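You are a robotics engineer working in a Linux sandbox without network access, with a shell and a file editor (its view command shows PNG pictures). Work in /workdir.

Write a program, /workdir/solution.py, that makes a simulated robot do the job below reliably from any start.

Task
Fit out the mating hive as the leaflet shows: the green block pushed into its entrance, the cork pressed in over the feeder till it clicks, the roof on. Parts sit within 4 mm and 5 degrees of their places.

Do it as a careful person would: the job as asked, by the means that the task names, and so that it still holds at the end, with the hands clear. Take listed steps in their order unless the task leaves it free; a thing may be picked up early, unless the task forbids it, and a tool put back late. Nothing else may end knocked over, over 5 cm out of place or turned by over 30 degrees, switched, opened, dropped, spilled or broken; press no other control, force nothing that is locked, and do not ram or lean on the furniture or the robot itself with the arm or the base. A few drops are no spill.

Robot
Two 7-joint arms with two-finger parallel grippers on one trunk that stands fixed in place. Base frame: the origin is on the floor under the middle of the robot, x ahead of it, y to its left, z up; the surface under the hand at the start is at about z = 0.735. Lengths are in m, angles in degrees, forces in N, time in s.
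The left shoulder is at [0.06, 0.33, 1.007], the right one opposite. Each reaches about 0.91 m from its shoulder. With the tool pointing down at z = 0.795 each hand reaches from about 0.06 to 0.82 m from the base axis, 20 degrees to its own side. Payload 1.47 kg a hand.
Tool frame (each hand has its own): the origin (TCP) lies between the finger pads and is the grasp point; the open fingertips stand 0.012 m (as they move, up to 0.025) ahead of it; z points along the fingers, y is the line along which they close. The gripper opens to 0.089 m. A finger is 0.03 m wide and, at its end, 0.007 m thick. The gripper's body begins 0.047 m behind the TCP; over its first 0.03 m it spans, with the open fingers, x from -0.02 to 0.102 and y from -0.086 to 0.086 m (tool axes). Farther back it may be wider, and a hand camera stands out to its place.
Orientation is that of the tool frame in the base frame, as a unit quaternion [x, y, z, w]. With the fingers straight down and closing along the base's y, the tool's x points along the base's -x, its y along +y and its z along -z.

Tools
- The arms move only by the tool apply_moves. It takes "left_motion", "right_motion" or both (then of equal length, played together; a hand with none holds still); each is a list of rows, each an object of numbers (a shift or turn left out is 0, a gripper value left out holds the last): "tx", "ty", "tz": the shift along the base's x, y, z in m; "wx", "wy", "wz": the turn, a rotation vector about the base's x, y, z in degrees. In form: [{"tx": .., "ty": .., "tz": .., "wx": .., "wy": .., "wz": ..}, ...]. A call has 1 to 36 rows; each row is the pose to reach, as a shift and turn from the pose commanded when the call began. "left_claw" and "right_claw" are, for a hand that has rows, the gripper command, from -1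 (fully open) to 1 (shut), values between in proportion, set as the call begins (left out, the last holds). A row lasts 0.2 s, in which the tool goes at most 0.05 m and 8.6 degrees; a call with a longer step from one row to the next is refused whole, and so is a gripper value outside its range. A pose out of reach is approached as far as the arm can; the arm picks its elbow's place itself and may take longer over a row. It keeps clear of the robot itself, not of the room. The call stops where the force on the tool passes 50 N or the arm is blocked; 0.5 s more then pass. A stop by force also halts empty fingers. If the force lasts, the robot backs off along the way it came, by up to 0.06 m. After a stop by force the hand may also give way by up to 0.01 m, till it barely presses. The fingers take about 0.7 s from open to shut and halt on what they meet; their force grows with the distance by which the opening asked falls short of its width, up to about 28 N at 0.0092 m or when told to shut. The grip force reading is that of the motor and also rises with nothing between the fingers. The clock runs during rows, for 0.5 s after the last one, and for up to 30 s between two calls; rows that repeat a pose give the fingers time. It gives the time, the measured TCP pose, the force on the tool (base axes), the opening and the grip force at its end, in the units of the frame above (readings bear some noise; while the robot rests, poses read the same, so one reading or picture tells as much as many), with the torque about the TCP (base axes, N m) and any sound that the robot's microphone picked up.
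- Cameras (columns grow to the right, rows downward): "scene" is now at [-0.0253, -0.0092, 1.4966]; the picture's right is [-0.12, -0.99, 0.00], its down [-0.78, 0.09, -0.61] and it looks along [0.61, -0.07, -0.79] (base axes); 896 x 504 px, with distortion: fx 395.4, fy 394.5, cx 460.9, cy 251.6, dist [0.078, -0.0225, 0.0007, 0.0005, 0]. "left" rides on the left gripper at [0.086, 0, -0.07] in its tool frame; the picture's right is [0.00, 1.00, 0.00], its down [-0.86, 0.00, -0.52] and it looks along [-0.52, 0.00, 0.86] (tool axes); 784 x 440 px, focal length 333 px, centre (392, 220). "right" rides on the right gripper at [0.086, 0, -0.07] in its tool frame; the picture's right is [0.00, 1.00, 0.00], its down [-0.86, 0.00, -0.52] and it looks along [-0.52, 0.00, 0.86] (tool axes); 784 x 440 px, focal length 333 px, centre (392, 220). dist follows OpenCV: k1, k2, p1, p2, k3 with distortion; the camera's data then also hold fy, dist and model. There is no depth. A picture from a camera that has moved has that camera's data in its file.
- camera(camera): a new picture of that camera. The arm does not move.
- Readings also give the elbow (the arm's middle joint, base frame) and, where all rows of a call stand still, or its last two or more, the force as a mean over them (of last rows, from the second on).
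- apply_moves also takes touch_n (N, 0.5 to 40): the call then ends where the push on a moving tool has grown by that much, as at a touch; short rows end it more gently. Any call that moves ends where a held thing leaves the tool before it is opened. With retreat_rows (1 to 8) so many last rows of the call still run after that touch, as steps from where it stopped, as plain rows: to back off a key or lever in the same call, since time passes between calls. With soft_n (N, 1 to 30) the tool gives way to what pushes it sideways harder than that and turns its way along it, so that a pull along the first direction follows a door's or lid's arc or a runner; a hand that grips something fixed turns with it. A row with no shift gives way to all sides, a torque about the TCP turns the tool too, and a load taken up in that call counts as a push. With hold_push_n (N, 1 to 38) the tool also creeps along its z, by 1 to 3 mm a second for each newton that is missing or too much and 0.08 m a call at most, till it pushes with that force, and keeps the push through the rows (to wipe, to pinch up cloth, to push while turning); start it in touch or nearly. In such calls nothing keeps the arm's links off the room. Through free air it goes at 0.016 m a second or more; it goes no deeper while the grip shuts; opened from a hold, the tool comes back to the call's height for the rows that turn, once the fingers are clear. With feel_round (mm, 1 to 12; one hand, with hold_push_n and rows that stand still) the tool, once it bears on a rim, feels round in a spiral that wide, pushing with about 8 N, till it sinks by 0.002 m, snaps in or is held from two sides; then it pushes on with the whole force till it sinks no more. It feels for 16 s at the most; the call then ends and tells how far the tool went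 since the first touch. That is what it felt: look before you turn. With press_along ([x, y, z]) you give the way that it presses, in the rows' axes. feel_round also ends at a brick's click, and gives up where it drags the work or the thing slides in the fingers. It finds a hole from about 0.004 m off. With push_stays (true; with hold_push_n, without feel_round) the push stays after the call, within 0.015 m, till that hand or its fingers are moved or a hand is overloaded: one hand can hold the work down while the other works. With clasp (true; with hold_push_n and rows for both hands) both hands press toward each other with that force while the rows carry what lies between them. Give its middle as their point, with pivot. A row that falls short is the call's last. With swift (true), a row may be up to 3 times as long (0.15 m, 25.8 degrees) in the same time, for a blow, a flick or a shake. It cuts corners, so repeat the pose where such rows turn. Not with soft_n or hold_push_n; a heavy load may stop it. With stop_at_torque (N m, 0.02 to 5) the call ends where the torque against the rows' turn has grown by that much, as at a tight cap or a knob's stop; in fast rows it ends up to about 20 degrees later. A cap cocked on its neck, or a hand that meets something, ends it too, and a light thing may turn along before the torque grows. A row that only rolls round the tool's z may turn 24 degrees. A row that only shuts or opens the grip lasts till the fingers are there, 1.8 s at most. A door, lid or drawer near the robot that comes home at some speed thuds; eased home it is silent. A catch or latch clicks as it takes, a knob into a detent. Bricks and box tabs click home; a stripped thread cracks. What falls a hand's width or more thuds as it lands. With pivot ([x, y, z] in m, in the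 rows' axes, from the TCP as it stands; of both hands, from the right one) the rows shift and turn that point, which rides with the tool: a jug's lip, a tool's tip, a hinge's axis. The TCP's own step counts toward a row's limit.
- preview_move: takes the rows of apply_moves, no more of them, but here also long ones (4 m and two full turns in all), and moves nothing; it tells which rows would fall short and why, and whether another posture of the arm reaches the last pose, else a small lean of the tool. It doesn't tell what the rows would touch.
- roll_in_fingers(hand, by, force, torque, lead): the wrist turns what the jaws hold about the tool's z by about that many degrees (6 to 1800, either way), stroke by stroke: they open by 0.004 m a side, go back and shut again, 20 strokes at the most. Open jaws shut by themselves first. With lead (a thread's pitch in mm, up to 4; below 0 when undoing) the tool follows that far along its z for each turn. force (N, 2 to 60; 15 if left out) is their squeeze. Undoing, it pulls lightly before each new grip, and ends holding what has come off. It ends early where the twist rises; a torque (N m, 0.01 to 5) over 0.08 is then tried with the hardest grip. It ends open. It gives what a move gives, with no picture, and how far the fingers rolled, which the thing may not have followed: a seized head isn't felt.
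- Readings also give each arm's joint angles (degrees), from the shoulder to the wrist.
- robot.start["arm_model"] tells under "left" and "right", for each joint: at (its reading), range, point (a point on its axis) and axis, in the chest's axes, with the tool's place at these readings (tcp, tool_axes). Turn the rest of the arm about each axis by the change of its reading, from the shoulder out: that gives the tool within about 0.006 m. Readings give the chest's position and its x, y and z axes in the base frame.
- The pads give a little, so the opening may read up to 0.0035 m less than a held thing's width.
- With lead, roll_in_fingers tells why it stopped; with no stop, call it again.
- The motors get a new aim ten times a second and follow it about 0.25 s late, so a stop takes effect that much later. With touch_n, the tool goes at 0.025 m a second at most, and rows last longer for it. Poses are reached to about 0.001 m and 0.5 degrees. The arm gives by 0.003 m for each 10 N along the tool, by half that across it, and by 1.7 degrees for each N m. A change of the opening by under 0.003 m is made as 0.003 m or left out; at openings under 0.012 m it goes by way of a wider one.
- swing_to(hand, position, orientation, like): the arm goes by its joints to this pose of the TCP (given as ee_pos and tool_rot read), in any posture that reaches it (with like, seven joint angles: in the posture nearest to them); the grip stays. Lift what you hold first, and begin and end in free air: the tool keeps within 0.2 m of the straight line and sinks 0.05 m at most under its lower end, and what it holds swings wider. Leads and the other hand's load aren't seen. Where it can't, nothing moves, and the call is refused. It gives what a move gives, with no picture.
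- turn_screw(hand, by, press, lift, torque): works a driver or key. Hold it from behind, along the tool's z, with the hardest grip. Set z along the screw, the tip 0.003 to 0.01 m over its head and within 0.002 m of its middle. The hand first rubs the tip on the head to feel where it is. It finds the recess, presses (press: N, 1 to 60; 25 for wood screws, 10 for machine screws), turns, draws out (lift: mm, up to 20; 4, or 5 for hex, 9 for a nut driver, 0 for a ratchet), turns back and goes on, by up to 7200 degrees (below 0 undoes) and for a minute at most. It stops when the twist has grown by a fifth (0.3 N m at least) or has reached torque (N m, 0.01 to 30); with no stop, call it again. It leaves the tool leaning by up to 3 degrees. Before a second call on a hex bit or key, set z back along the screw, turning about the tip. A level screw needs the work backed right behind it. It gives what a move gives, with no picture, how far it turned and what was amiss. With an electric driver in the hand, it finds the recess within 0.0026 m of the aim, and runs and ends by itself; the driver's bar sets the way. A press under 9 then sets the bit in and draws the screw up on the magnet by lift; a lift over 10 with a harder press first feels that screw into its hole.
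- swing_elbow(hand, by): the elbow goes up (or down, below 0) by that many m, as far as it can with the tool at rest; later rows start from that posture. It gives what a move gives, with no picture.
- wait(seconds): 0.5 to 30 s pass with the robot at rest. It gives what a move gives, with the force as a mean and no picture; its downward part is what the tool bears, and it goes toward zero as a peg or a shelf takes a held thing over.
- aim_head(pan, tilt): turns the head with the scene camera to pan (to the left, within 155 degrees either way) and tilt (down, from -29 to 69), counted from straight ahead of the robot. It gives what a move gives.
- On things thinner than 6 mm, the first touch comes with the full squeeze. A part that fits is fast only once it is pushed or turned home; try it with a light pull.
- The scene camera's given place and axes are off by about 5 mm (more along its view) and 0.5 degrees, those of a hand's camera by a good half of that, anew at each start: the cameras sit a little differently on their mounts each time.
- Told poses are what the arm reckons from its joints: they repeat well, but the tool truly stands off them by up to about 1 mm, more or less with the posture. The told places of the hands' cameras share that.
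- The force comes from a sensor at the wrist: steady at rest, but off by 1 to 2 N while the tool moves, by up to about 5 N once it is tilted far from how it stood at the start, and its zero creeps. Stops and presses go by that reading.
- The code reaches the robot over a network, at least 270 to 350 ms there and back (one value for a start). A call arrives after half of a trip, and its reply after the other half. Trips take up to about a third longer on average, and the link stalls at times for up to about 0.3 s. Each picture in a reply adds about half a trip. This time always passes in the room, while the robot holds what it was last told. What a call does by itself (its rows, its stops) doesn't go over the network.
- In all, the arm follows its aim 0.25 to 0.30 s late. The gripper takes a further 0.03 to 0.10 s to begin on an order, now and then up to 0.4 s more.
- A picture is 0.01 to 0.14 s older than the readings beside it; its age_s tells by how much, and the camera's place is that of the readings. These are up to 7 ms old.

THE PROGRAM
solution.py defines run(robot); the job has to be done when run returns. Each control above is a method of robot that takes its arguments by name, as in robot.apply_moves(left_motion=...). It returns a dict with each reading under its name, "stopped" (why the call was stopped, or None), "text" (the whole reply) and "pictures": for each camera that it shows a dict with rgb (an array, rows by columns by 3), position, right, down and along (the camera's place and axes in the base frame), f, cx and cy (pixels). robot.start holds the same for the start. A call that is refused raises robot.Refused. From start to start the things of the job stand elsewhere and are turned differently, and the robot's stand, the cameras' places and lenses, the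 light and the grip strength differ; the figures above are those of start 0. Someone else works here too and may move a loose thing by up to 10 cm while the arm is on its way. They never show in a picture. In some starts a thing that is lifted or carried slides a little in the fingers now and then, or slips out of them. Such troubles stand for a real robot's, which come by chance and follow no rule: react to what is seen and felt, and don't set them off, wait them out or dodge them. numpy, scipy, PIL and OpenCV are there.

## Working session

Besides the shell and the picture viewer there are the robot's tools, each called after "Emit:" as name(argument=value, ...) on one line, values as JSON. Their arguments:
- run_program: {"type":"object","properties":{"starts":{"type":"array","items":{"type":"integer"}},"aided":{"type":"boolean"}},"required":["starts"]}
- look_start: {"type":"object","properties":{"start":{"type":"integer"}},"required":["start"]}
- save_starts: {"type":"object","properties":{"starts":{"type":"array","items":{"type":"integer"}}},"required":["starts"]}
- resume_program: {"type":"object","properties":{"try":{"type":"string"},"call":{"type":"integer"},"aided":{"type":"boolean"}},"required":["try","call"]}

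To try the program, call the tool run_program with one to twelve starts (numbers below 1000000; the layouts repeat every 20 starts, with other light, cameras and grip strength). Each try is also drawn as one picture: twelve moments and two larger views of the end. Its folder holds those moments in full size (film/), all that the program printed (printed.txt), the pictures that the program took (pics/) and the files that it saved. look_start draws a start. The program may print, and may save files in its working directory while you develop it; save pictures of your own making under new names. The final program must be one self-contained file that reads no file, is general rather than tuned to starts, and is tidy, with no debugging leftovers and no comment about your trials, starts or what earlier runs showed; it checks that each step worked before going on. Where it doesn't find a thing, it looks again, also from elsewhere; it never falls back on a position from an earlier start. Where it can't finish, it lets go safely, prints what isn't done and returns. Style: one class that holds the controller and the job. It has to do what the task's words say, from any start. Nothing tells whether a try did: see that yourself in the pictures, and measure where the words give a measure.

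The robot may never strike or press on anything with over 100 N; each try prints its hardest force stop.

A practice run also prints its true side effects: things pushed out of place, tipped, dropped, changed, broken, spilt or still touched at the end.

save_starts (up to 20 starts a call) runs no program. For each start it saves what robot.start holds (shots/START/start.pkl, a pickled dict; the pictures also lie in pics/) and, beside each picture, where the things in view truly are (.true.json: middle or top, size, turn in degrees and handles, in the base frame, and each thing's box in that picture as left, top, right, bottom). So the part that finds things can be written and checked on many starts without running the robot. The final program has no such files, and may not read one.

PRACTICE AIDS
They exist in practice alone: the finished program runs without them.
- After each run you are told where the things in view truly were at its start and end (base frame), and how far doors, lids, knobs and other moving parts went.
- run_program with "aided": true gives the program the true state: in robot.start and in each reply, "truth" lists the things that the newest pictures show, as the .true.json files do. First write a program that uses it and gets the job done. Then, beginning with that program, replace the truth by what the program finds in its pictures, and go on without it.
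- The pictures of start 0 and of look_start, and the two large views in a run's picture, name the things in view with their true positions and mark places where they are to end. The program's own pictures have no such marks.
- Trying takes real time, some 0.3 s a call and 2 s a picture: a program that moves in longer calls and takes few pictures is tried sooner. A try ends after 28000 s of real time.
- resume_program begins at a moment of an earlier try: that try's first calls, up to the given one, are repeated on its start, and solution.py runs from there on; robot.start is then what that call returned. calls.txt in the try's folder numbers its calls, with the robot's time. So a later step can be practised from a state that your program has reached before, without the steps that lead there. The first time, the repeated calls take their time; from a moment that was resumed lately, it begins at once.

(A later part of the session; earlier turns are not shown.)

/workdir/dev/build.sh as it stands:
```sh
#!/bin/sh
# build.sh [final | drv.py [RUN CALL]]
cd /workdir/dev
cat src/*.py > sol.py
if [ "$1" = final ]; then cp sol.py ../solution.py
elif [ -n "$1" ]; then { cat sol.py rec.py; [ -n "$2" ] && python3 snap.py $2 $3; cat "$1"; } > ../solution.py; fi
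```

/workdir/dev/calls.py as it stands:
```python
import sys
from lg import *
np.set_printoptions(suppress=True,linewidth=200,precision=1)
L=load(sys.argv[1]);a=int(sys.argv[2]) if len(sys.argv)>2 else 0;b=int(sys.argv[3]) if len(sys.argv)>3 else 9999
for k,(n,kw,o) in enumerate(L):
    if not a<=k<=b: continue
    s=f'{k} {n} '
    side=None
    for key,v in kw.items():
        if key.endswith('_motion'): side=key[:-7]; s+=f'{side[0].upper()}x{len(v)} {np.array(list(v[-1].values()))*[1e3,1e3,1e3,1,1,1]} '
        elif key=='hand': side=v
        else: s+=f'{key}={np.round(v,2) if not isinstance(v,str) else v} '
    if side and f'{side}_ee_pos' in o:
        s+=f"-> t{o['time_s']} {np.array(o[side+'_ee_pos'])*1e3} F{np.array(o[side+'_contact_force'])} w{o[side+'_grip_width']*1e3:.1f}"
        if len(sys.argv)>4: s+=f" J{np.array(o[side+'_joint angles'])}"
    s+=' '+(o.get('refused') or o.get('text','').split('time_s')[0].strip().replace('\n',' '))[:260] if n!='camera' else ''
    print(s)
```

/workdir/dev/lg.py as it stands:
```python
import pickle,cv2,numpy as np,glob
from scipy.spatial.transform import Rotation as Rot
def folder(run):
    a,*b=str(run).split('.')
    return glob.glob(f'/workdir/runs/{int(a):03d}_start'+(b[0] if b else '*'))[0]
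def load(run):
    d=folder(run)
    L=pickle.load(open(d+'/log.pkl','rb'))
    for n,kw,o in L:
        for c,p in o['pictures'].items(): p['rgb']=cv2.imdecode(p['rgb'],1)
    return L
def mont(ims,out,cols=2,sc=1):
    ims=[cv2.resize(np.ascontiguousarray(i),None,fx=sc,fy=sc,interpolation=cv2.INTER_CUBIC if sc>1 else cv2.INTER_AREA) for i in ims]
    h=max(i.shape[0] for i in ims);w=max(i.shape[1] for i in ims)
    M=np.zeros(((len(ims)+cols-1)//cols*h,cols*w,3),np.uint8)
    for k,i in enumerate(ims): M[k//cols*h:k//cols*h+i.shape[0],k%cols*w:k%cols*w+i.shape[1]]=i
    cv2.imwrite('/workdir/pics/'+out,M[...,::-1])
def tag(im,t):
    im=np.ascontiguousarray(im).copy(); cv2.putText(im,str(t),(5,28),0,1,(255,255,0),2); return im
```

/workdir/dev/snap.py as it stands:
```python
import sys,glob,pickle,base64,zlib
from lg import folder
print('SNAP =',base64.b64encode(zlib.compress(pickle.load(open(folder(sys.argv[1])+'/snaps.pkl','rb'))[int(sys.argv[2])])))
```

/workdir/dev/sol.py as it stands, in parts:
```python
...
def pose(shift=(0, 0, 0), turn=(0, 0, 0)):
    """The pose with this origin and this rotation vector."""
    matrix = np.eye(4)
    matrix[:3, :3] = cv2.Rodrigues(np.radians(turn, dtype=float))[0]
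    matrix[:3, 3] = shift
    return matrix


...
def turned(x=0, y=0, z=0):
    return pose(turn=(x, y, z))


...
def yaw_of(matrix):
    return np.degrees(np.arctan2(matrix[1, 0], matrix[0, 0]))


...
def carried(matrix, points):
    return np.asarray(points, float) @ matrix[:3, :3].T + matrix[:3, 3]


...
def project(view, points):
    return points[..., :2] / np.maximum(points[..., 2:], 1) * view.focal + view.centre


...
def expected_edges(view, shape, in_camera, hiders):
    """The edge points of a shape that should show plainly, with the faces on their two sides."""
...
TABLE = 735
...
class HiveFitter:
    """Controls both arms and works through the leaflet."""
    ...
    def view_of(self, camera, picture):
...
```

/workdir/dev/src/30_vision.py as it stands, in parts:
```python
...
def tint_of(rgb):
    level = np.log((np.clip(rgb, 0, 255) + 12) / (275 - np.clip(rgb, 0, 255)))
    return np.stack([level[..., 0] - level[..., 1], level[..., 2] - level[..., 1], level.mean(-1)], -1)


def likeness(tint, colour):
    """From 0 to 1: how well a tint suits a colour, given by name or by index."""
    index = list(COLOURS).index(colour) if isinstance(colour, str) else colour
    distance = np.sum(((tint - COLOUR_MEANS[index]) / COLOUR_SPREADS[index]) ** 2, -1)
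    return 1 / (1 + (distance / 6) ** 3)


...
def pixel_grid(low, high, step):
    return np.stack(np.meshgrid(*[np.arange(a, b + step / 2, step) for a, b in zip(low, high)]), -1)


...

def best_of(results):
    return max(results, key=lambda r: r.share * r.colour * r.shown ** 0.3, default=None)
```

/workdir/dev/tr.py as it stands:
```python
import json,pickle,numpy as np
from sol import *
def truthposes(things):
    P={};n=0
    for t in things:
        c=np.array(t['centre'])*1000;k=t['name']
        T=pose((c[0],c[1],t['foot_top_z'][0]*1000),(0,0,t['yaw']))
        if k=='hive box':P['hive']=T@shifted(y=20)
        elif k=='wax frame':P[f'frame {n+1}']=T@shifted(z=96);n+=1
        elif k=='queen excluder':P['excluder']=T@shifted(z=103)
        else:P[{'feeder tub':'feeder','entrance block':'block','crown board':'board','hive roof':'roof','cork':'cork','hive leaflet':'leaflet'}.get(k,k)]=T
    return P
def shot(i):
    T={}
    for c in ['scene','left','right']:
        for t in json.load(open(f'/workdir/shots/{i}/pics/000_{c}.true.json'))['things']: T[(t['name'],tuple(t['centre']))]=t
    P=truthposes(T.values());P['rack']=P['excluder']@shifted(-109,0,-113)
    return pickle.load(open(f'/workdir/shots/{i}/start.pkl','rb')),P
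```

```bash
cd /workdir/runs; cut -c1-330 009_start18/dev.txt | head -24; cut -c1-200 009_start9/dev.txt | head -40; cd ../dev; python3 calls.py 9.18 24 34
```

```text
14 t29 survey cpu 23 hive err -1.6 -0.5 -0.2 yaw 0.3 tilt 0; rack no truth; leaflet err 245.1 453.3 -0.5 yaw -0.9 tilt 0; block err -0.1 -0.4 -0.0 yaw -0.1 tilt 0; feeder err -2.0 0.1 -0.0 yaw -0.1 tilt 0; board err 1.0 -1.3 -0.1 yaw 0.7 tilt 0; cork err -2.6 -1.3 -0.0 yaw -8.6 tilt 0; roof err 0.1 -0.8 0.2 yaw 0.5 tilt 0
14 t29 PLAN block : block left lean 8 cost 1.2  cpu 0
   17 t60 obs block moved 0.4 0.6 sh 0.84 col 0.91 n 123 err -0.1 -0.8 -0.0 yaw -0.7 tilt 0
   20 t72 took w58.0 [-0.5 -0.1  0.1]
   24 t83 held [-1.6 -0.0 0.1 | 0.0 0.2 0.0] 0.82/104 0.83/105 w58.0 err 2.3 -0.1 -0.5 yaw -0.5 tilt 0
   24 t83 obs hive moved 2.5 0.2 sh 0.92 col 0.96 n 567 err 0.7 -0.6 0.7 yaw 0.1 tilt 0
   27 t91 held [0.4 -0.0 -0.1 | 0.0 -0.1 -0.0] 0.41/52 0.40/51 w58.0 err 2.5 -0.8 0.0 yaw 0.2 tilt 0
   STOP 29 stopped in row 7 (left hand): the force on the tool changed by as much as was asked; the commanded pose now lies on the row's line, as far along as th
   30 t99 let go at [-34.6 -67.9 12.5 | 0.7 0.1 -0.3] [-2.8 -0.1  2.6]
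   35 t105 inspect [-34.3 -77.9 11.9 | 0.7 0.0 0.7] err 1.1 -0.7 0.5 yaw -0.3 tilt 0 | hive err 0.2 0.0 0.7 yaw -0.0 tilt 0
!! SETBACK 35 the block doesn't sit right
47 t129 survey cpu 2 hive err 0.8 -0.1 0.6 yaw 0.0 tilt 0; rack no truth; leaflet err 245.1 453.3 -0.5 yaw -0.9 tilt 0; block err -0.4 -1.4 0.5 yaw 0.8 tilt 0; feeder err -2.1 -0.0 -0.0 yaw -0.1 tilt 0; board err -0.4 -1.8 -0.1 yaw 0.5 tilt 0; cork err -0.6 -2.2 -0.0 yaw -9.3 tilt 0; roof err 0.1 -0.4 0.5 yaw 0.5 tilt 0
47 t129 PLAN block : block left lean 8 cost 1.5  cpu 1
   51 t142 obs block moved 1.3 1.5 sh 0.75 col 0.70 n 86 err 0.8 -0.9 0.4 yaw -0.7 tilt 0
   STOP 53 stopped in row 27 (left hand): the force on the tool changed by as much as was asked; the commanded pose now lies on the row's line, as far along as t
!! SETBACK 53 the fingers met something on their way to the block
66 t177 survey cpu 2 hive err 1.0 0.1 0.6 yaw 0.0 tilt 0; rack no truth; leaflet err 245.1 453.3 -0.5 yaw -0.9 tilt 0; block err -0.4 -1.5 0.4 yaw -0.0 tilt 0; feeder err 0.6 0.3 -0.1 yaw 0.5 tilt 0; board err 0.8 -0.8 -0.1 yaw 0.6 tilt 0; cork err -1.3 -1.7 -0.0 yaw 6.3 tilt 0; roof err -0.0 -0.5 0.6 yaw 0.4 tilt 0
66 t177 PLAN block : block left lean 8 cost 1.6  cpu 1
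   70 t191 obs block moved 1.7 0.1 sh 0.59 col 0.70 n 68 err 1.2 -0.9 0.4 yaw -0.1 tilt 0
   73 t202 took w58.0 [ 0.2 -0.8  1.9]
   76 t206 held [0.7 -0.0 0.2 | -0.0 0.0 0.0] 0.24/30 0.24/31 w58.0 err 2.9 -0.4 6.7 yaw 0.2 tilt 29
   76 t206 obs hive moved 10.9 7.8 sh 0.93 col 0.94 n 617 err 0.7 -0.3 0.6 yaw 0.2 tilt 0
   78 t208 held [0.0 -0.0 0.0 | -0.0 0.0 0.0] 0.23/29 0.24/29 w58.0 err 2.4 -0.9 7.1 yaw 0.2 tilt 29
   78 t208 obs hive moved 0.2 0.1 sh 0.88 col 0.93 n 549 err 0.8 -0.2 0.6 yaw 0.1 tilt 0
14 t28 survey cpu 23 hive err 0.4 -1.6 1.0 yaw 0.2 tilt 0; rack no truth; leaflet err 261.4 309.9 -0.5 yaw 11.6 tilt 0; block err 1.8 -2.1 -0.1 yaw -0.3 tilt 0; feeder err -0.5 -0.1 -0.1 yaw -0.3 tilt
14 t28 PLAN block : block left lean 0 cost 1.8 to [326.1 -31.1 735.0 | 0.0 0.0 0.0] cpu 4
   17 t63 obs block moved 3.7 0.2 sh 0.81 col 0.88 n 117 err -0.2 1.0 -0.1 yaw -0.1 tilt 0
   20 t74 took w58.0 [ 0.4  0.1 -0.2]
   23 t80 held [-1.3 -0.0 0.8 | 0.1 -3.4 -0.1] 0.57/68 0.79/92 w58.0 err -0.2 2.4 -1.2 yaw -0.1 tilt 0
   STOP 25 stopped in row 30 (left hand): the force on the tool changed by as much as was asked; the commanded pose now lies on the row's line, as far along as t
   25 t89 let go at [-239.6 -181.7 -1.7 | 0.2 -0.3 96.8] [ 0.2  0.2 -0.2]
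28 t94 PLAN block : block left lean 8 cost 1.2  cpu 1
   30 t96 obs block moved 2.3 0.6 sh 0.88 col 0.95 n 128 err -0.0 0.5 -0.1 yaw -0.6 tilt 0
   33 t108 took w58.0 [0.4 0.2 0.2]
   36 t114 held [-1.4 -0.1 -0.1 | -0.0 0.3 0.0] 0.81/88 0.83/88 w58.0 err 1.9 0.8 -0.1 yaw 0.2 tilt 0
   36 t114 obs hive moved 3.1 0.1 sh 0.93 col 0.97 n 594 err -0.1 1.3 -0.1 yaw 0.2 tilt 0
   39 t122 held [0.2 -0.0 0.0 | -0.0 -0.1 0.0] 0.45/48 0.52/61 w58.0 err 1.8 1.1 0.1 yaw -0.7 tilt 1
   STOP 41 stopped in row 5 (left hand): the force on the tool changed by as much as was asked; the commanded pose now lies on the row's line, as far along as th
   42 t129 let go at [-33.9 -67.2 13.5 | 0.5 -0.0 -0.1] [-1.7  1.2  2.4]
   47 t136 inspect [-34.3 -72.9 13.0 | 0.5 -0.0 0.5] err 0.2 1.1 1.0 yaw -0.0 tilt 0 | hive err 0.3 1.2 -0.1 yaw 0.5 tilt 0
47 t136 PLAN excluder : excluder right lean 0 cost 0.4  cpu 0
   51 t148 obs excluder moved 2.5 0.1 sh 0.80 col 0.78 n 112 err 1.2 -0.4 0.3 yaw 0.2 tilt 0
   54 t157 took w3.9 [-0.3  0.1  0.3]
   57 t162 held [1.3 0.0 -1.2 | 0.0 1.1 -0.0] 0.87/136 0.81/128 w3.9 err 4.2 -1.2 1.9 yaw -0.4 tilt 0
   57 t162 obs hive moved 3.0 0.1 sh 0.85 col 0.87 n 819 err 1.7 -1.3 0.1 yaw 0.4 tilt 0
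   STOP 60 stopped in row 9 (right hand): the force on the tool changed by as much as was asked; the commanded pose now lies on the row's line, as far along as t
   63 t170 held [0.4 -0.0 -0.5 | -0.1 0.3 0.0] 0.85/133 0.87/142 w3.9 err 4.8 -2.0 2.0 yaw -0.4 tilt 1
   63 t170 obs hive moved 0.4 0.1 sh 0.86 col 0.91 n 826 err 1.9 -1.5 -0.1 yaw 0.5 tilt 0
   STOP 66 stopped in row 9 (right hand): the force on the tool changed by as much as was asked; the commanded pose now lies on the row's line, as far along as t
   69 t178 held [0.1 0.0 -0.2 | 0.0 0.1 -0.0] 0.84/131 0.86/140 w3.9 err 4.9 -1.9 1.9 yaw -0.4 tilt 2
   69 t178 obs hive moved 0.3 0.1 sh 0.85 col 0.91 n 820 err 1.9 -1.8 -0.1 yaw 0.5 tilt 0
   STOP 72 stopped in row 9 (right hand): the force on the tool changed by as much as was asked; the commanded pose now lies on the row's line, as far along as t
   75 t186 held [0.3 0.0 -0.3 | 0.0 -0.0 -0.0] 0.85/132 0.87/141 w3.9 err 5.3 -1.4 2.4 yaw -0.4 tilt 2
   75 t186 obs hive moved 0.3 0.0 sh 0.85 col 0.91 n 820 err 1.9 -1.5 -0.0 yaw 0.4 tilt 0
   STOP 78 stopped in row 9 (right hand): the force on the tool changed by as much as was asked; the commanded pose now lies on the row's line, as far along as t
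   81 t194 held [0.1 0.0 -0.2 | 0.0 -0.1 -0.0] 0.83/129 0.82/128 w3.9 err 5.2 -2.2 2.1 yaw -0.4 tilt 2
   81 t194 obs hive moved 0.1 0.0 sh 0.87 col 0.90 n 840 err 1.8 -1.6 -0.0 yaw 0.5 tilt 0
   STOP 84 stopped in row 9 (right hand): the force on the tool changed by as much as was asked; the commanded pose now lies on the row's line, as far along as t
   87 t202 held [0.0 -0.0 0.0 | -0.0 -0.2 0.0] 0.82/128 0.87/142 w3.9 err 4.8 -1.9 2.6 yaw -0.4 tilt 2
   87 t202 obs hive moved 0.2 0.0 sh 0.85 col 0.91 n 816 err 2.0 -1.7 -0.1 yaw 0.4 tilt 0
   STOP 90 stopped in row 9 (right hand): the force on the tool changed by as much as was asked; the commanded pose now lies on the row's line, as far along as t
!! SETBACK 90 the excluder doesn't go into its place
97 t217 survey cpu 1 hive err -0.4 0.1 0.5 yaw 0.5 tilt 0; rack no truth; leaflet err 261.4 309.9 -0.5 yaw 11.6 tilt 0; excluder err 5.5 -1.4 2.7 yaw 0.3 tilt 1; feeder err -0.9 -0.3 -0.1 yaw -0.2 til
97 t217 PLAN excluder : excluder right lean 1 cost 0.2  cpu 0
24 camera camera=left 
25 apply_moves Lx1 [-21.6   0.1   1.2  -0.   -0.1  -0.2] -> t85.0 [363.9 -98.8 904.7] F[-0.1  0.2  0. ] w58.0 
26 apply_moves touch_n=4.0 Lx26 [   0.     0.  -125.7    0.    -0.    -0. ] -> t91.1 [363.7 -98.8 779.4] F[ 0.4  0.2 -0.2] w58.0 
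27 camera camera=left 
28 apply_moves Lx1 [ 0.9  0.  -2.3  0.   0.1 -0.2] -> t92.9 [365.1 -99.3 777.3] F[-0.1  0.3 -0.2] w58.0 
29 apply_moves touch_n=2 Lx7 [-0. -0. -8. -0. -0. -0.] -> t95.1 [364.5 -99.3 772.2] F[0.  0.1 0.5] w58.0 
30 apply_moves Lx14 [26.   0.4 -0.3 -0.  -0.  -0. ] -> t98.8 [389.6 -98.8 773.2] F[-2.8 -0.1  2.6] w58.0 
31 apply_moves left_claw=-0.42 Lx1 [ 0.  0.  0. -0. -0. -0.] -> t100.1 [390.8 -99.3 773.5] F[-2.6  0.9  4.4] w62.7 
32 apply_moves Lx3 [ 0.  0. 30. -0. -0. -0.] -> t101.5 [390.6 -98.2 801.9] F[0.2 0.3 0.1] w62.7 
33 apply_moves Lx6 [  0.    0.  102.9  -0.   -0.   -0. ] -> t103.6 [390.6 -97.9 905.2] F[0.3 0.3 0. ] w62.7 
34 apply_moves left_claw=-1.0 Lx1 [-0.   0.6 25.4  0.1 -0.1  0.2] -> t104.7 [391.4 -97.6 930.9] F[0.9 0.2 0.2] w88.7 
```

```bash
cd /workdir/dev; cat > rs.py <<'E'
# replay from snapshots: at(run,k) -> job state just before call k's picture is used, and the view
from lg import *
from tr import *
import pickle
np.set_printoptions(suppress=True,linewidth=200,precision=2)
_c={}
class Fake:
    def __init__(s,d): s.start=d
def restore(J,blob):
    d=pickle.loads(blob)
    for n,t in d['things'].items():
        vars(J.things[n]).update(t)
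        if t['base']: J.things[n].base=J.things[t['base']]
    for h,v in zip(J.hands,d['hands']):
        vars(h).update(v); h.holds=J.things[h.holds] if h.holds else None
    vars(J).update(d['rest'])
def data(run):
    if run not in _c:
        L=load(run);_c.clear();_c[run]=(L,pickle.load(open(folder(run)+'/snaps.pkl','rb')),HiveFitter(Fake(L[0][2])))
    return _c[run]
def at(run,k):
    L,S,J=data(run);restore(J,S[k-1])
    v=None
    for c,p in L[k][2]['pictures'].items():
        v=J.view_of(c,p);v.raw=p['rgb'];v.k=k;v.cam=c;v.truth=L[k][2].get('truth');v.hand=J.hands[c=='right']
    return J,v
def tp(v): return truthposes(v.truth['things'] if isinstance(v.truth,dict) else v.truth)
def overlay(v,items,c=None,half=110,sc=3,found=False):
    """items: (shape,pose,hiders); crop round world point c"""
    u=v.size/2 if c is None else project(v,carried(inv(v.pose),c))
    w,h=(half,half) if np.isscalar(half) else half
    M=np.array([[sc,0,-(u[0]-w)*sc],[0,sc,-(u[1]-h)*sc]],float)
    im=cv2.warpAffine(v.raw,M,(int(2*w*sc),int(2*h*sc)),flags=cv2.INTER_CUBIC)
    im=np.clip(255*(im/255.)**0.75,0,255).astype(np.uint8)
    for shape,T,hid in items:
        e=expected_edges(v,shape,inv(v.pose)@T,hid)
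        for p in e.pixels:
            q=M@np.r_[p,1];cv2.circle(im,(int(round(q[0])),int(round(q[1]))),1,(255,0,0),-1)
    return tag(im,v.k)
E
./build.sh; cat > /tmp/a.py <<'E'
from rs import *
ims=[]
for run,k in (('9.9',23),('9.18',24),('9.9',57)):
    J,v=at(run,k);p=v.hand.holds
    ims.append(overlay(v,[(p.shape,p.pose,v.hiders)],carried(p.pose,p.shape.middle),(110,110) if k!=57 else (110,220),4 if k!=57 else 2))
J,v=at('9.18',3);print(v.cam);ims.append(v.raw)
mont(ims,'a.png',2,0.8)
E
PYTHONPATH=. python3 /tmp/a.py
```

```text
Traceback (most recent call last):
  File "/tmp/a.py", line 1, in <module>
    from rs import *
  File "/workdir/dev/rs.py", line 2, in <module>
    from lg import *
  File "/workdir/dev/lg.py", line 1, in <module>
    import pickle,cv2,numpy as np,glob
ModuleNotFoundError: No module named 'cv2'
```

View /workdir/pics/a.png

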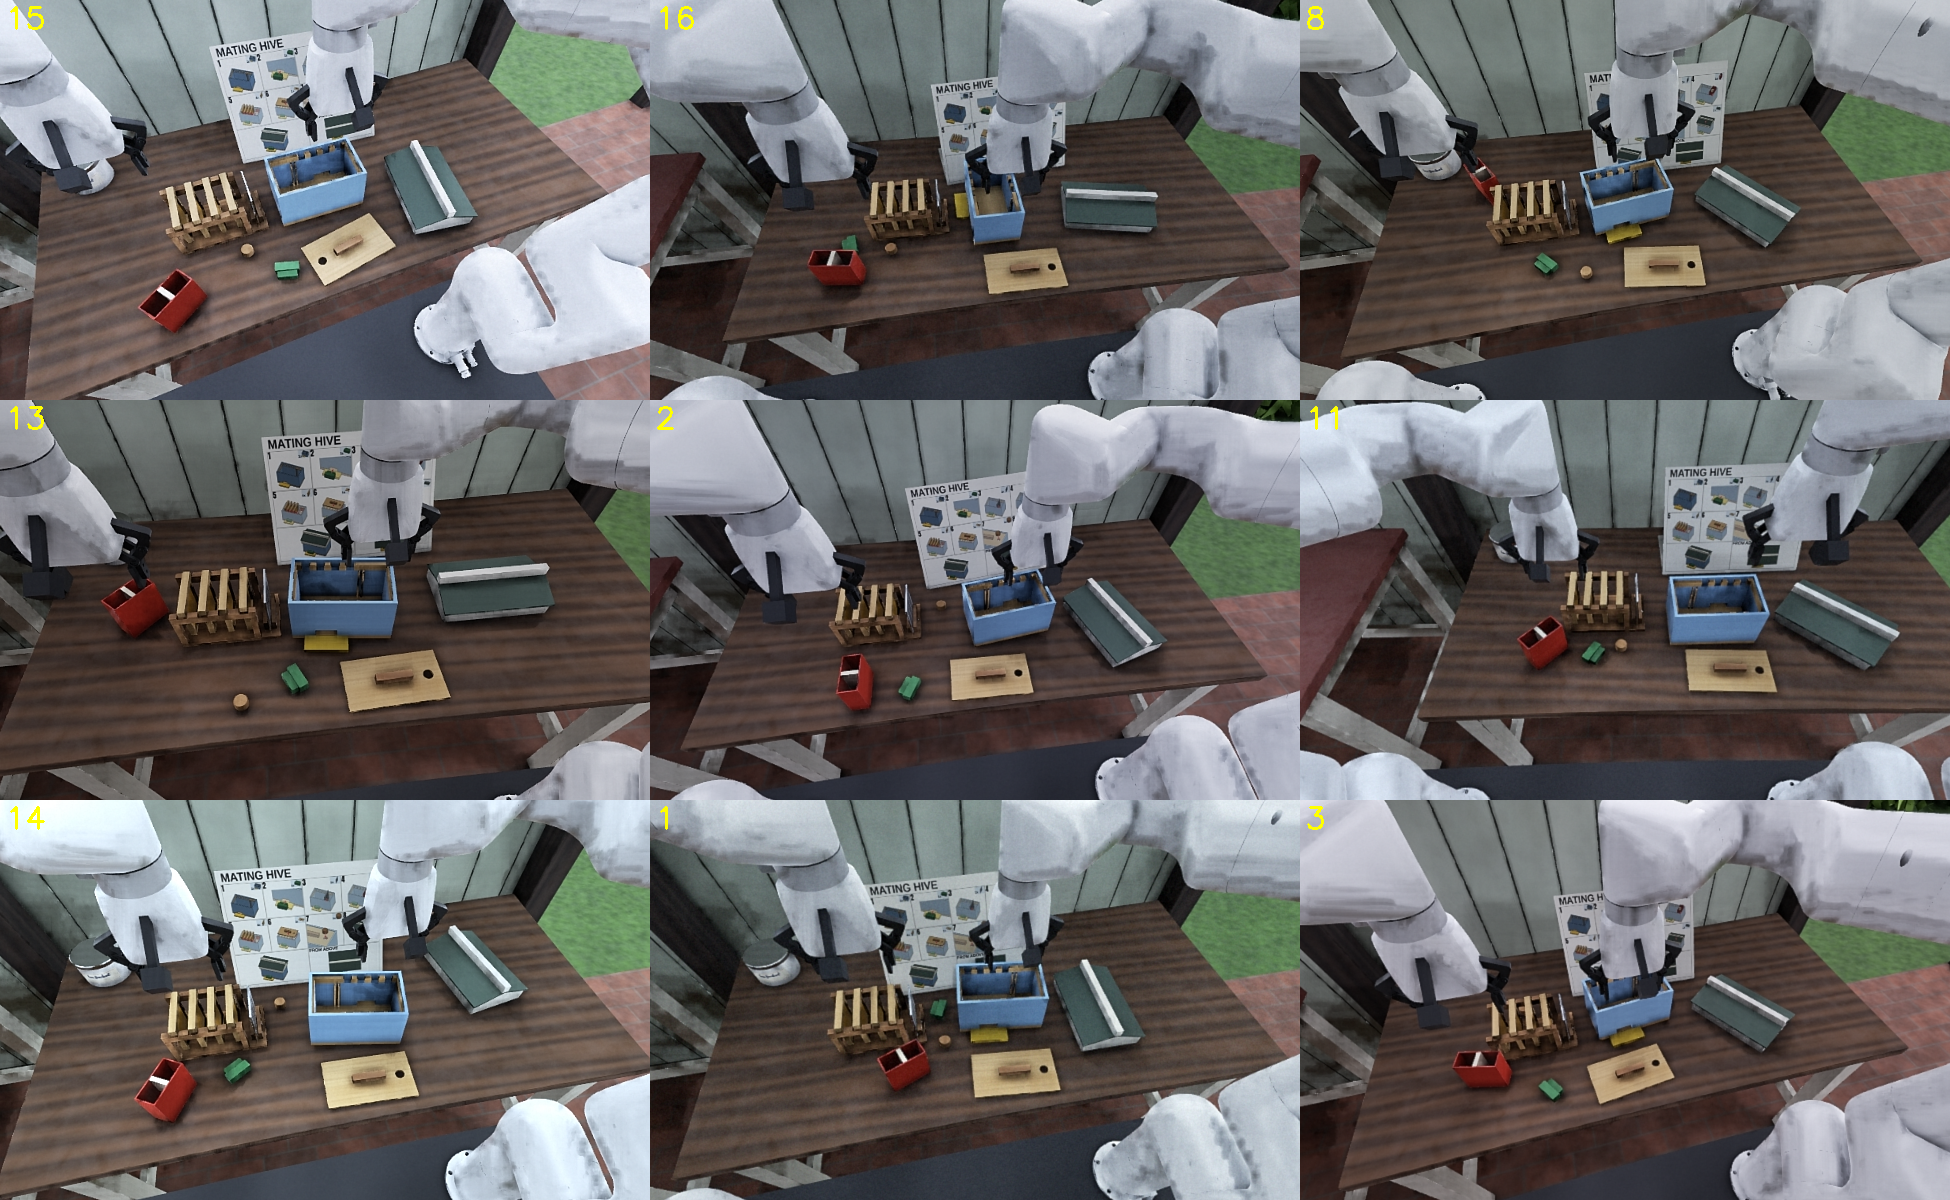

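```bash
cd /workdir/dev; echo $PYTHONPATH; cp /tmp/a.py x.py; python3 x.py
```

```text
Traceback (most recent call last):
  File "/workdir/dev/x.py", line 6, in <module>
    J,v=at('9.18',3);print(v.cam);ims.append(v.raw)
                           ^^^^^
AttributeError: 'NoneType' object has no attribute 'cam'
```

View /workdir/pics/a.png

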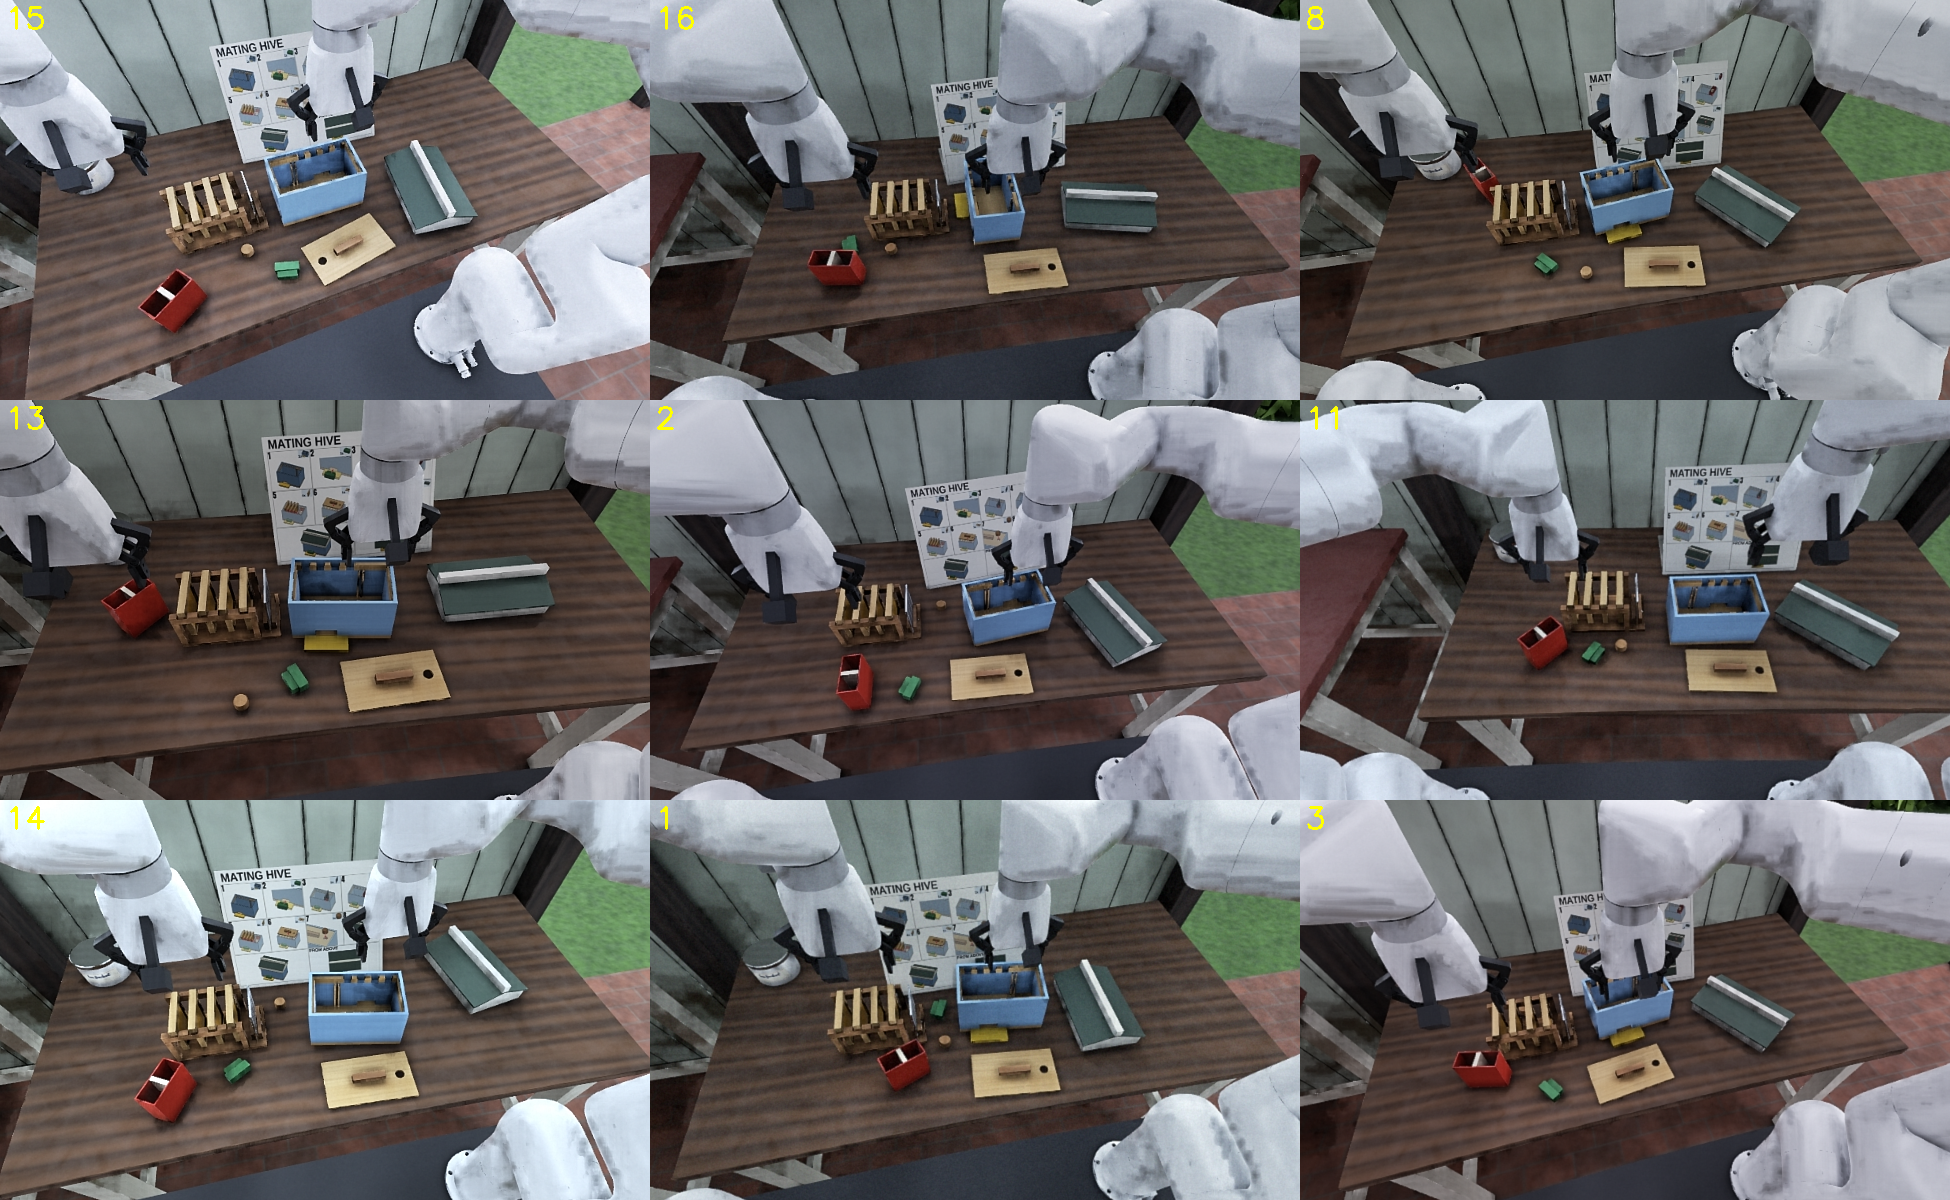

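```bash
cd /workdir/dev; rm ../pics/a.png; python3 calls.py 9.18 0 6 | cut -c1-60; sed -i "s/at('9.18',3)/at('9.18',[k for k,c in enumerate(data('9.18')[0]) if k and 'scene' in c[2]['pictures']][0])/" x.py; python3 x.py; ls -la ../pics/a.png
```

```text
0 start  
1 apply_moves left_claw=-1.0 Lx24 [-95.9 339.5  31.6   0.   
2 apply_moves left_claw=-1.0 Lx2 [-8.  28.3  2.6 -0.  -0.  1
3 apply_moves right_claw=-1.0 Rx24 [ -69.6 -285.7   50.8    
4 apply_moves right_claw=-1.0 Rx2 [ -5.8 -23.8   4.2  -0.   
5 camera camera=scene 
6 apply_moves left_claw=-1.0 Lx10 [ 102.4 -340.    55.4   -0
scene
-rw-r--r-- 1 agent agent 1636739 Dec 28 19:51 ../pics/a.png
```

View /workdir/pics/a.png

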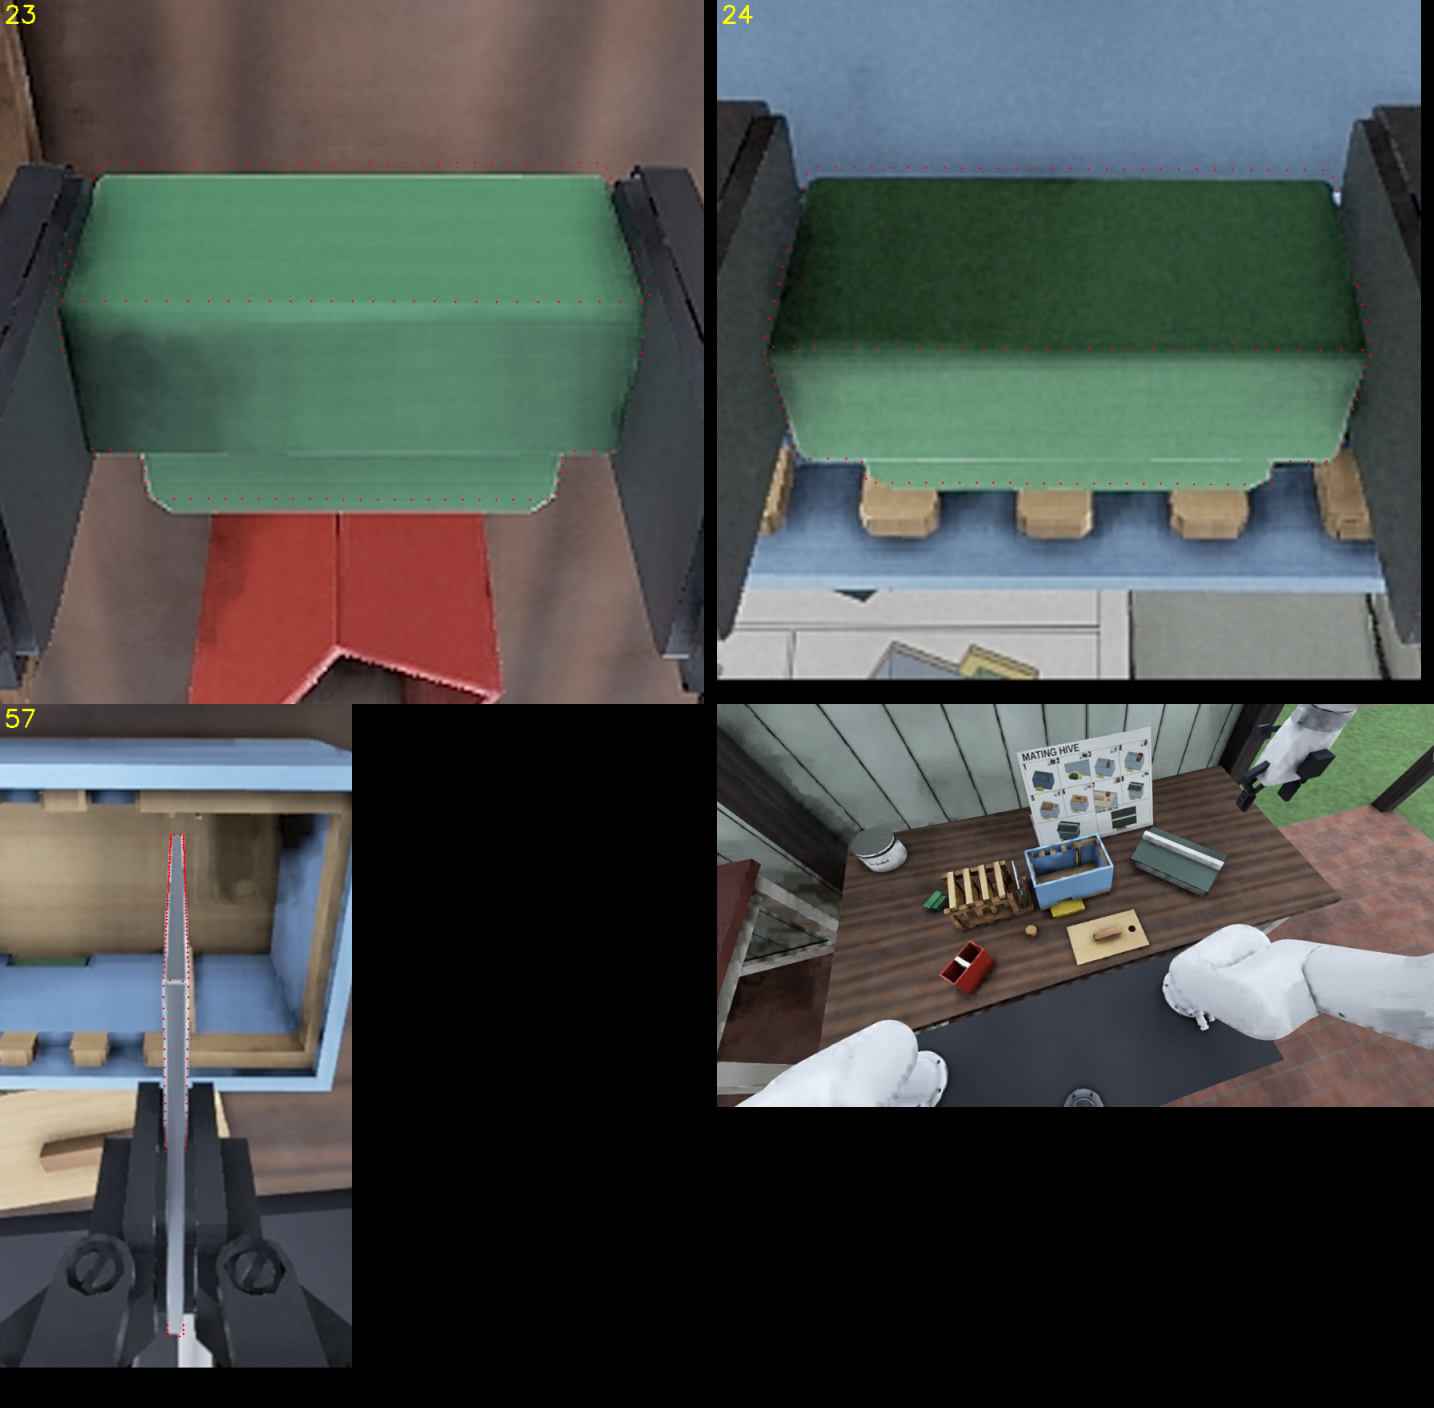

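```bash
cd /workdir/dev; python3 - <<'E'
p='src/30_vision.py';s=open(p).read()
s=s.replace('''def best_of(results):''','''def find_leaflet(views):
    """The pose at which the leaflet's foot and sides have white within them and the table without."""
    marks = [(x, 18 * side, side) for x in range(-180, 181, 72) for side in (-1, 1)]
    marks += [((210 - 18 * side) * end, up, side) for end in (-1, 1) for up in (40, 80, 120, 160) for side in (-1, 1)]
    across, up, side = np.transpose(marks)
    points = np.column_stack([across, 0.587 * up - 96, 0.81 * up + TABLE])
    spots = np.pad(pixel_grid((500, -600), (1100, 400), 12).reshape(-1, 2), ((0, 0), (0, 1)))
    yaws = np.arange(-130, -49, 4)
    scores = np.zeros((len(yaws), len(spots)))
    for view in views:
        tint = tint_of(view.rgb) - view.cast
        paper = likeness(tint, "white") - likeness(tint, "table")
        for score, yaw in zip(scores, yaws):
            pixels = project(view, carried(inv(view.pose), carried(turned(z=yaw), points) + spots[:, None]))
            score += cv2.remap(paper, pixels.astype(np.float32), None, cv2.INTER_LINEAR) @ side
    turn, spot = np.unravel_index(scores.argmax(), scores.shape)
    return pose(spots[spot] + (0, 0, TABLE), (0, 0, yaws[turn])), scores.max()


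def best_of(results):''')
open(p,'w').write(s)
E
./build.sh; cat > x.py <<'E'
from rs import *
import time,glob,json
for run in ('9.18','9.9'):
    L,S,J=data(run);ks=[k for k,c in enumerate(L) if 0<k<15 and c[2]['pictures']]
    V=[at(run,k)[1] for k in ks];t=time.time()
    T=[tp(v)['leaflet'] for v in V if 'leaflet' in tp(v)][0]
    for sub in (V,V[:1],V[1:]):
        P,s=find_leaflet(sub);print(run,len(sub),(inv(T)@P)[:2,3],yaw_of(inv(T)@P),s,time.time()-t)
for i in range(20):
    d,P=shot(i);J=HiveFitter(Fake(d));V=[J.view_of(c,p) for c,p in d['pictures'].items()]
    Q,s=find_leaflet(V);T=P.get('leaflet',Q);print(i,(inv(T)@Q)[:2,3].round(),round(yaw_of(inv(T)@Q)),round(s),end=' | ')
print([(t['name'],t['size']) for t in V[0:1] and json.load(open('/workdir/shots/0/pics/000_scene.true.json'))['things']])
E
python3 x.py
```

```text
9.18 5 [-6.12 -6.89] -1.0000000000000016 89.141968012582 0.9231858253479004
9.18 1 [ 6.3  16.89] -9.000000000000002 18.558845134944328 1.101773977279663
9.18 4 [-6.12 -6.89] -1.0000000000000016 71.47944891969726 1.792874813079834
9.9 5 [ -1.83 -10.61] -6.918664230657717e-16 89.96355440515714 0.9425449371337891
9.9 1 [-16.07  -1.37] -3.999999999999994 17.60010624111248 1.1546013355255127
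9.9 4 [ -1.83 -10.61] -6.918664230657717e-16 75.12327105139654 1.8548274040222168
0 [ 0. -0.] 0 22 | 1 [ 4. -2.] 0 38 | 2 [0. 0.] 0 38 | 3 [0. 0.] 0 40 | 4 [0. 0.] 0 32 | 5 [ -0. -14.] -1 54 | 6 [  6. -16.] 2 35 | 7 [0. 0.] 0 34 | 8 [0. 0.] 0 34 | 9 [ -2. -11.] 0 42 | 10 [ -4. -12.] 0 40 | 11 [0. 0.] 0 34 | 12 [ -1. -12.] -7 35 | 13 [0. 0.] 0 31 | 14 [ 7. -5.] 3 47 | 15 [0. 0.] 0 29 | 16 [0. 0.] 0 37 | 17 [10. -3.] 1 27 | 18 [-6. -7.] -5 38 | 19 [-10. -17.] -7 27 | [('hive box', [0.228, 0.176, 0.126]), ('wax frame', [0.016, 0.12, 0.096]), ('wax frame', [0.016, 0.12, 0.096]), ('wax frame', [0.016, 0.12, 0.096]), ('wax frame', [0.016, 0.12, 0.096]), ('queen excluder', [0.004, 0.102, 0.103]), ('feeder tub', [0.046, 0.1, 0.102]), ('entrance block', [0.058, 0.038, 0.022]), ('crown board', [0.212, 0.12, 0.024]), ('hive roof', [0.256, 0.166, 0.082]), ('cork', [0.03, 0.03, 0.024])]
```

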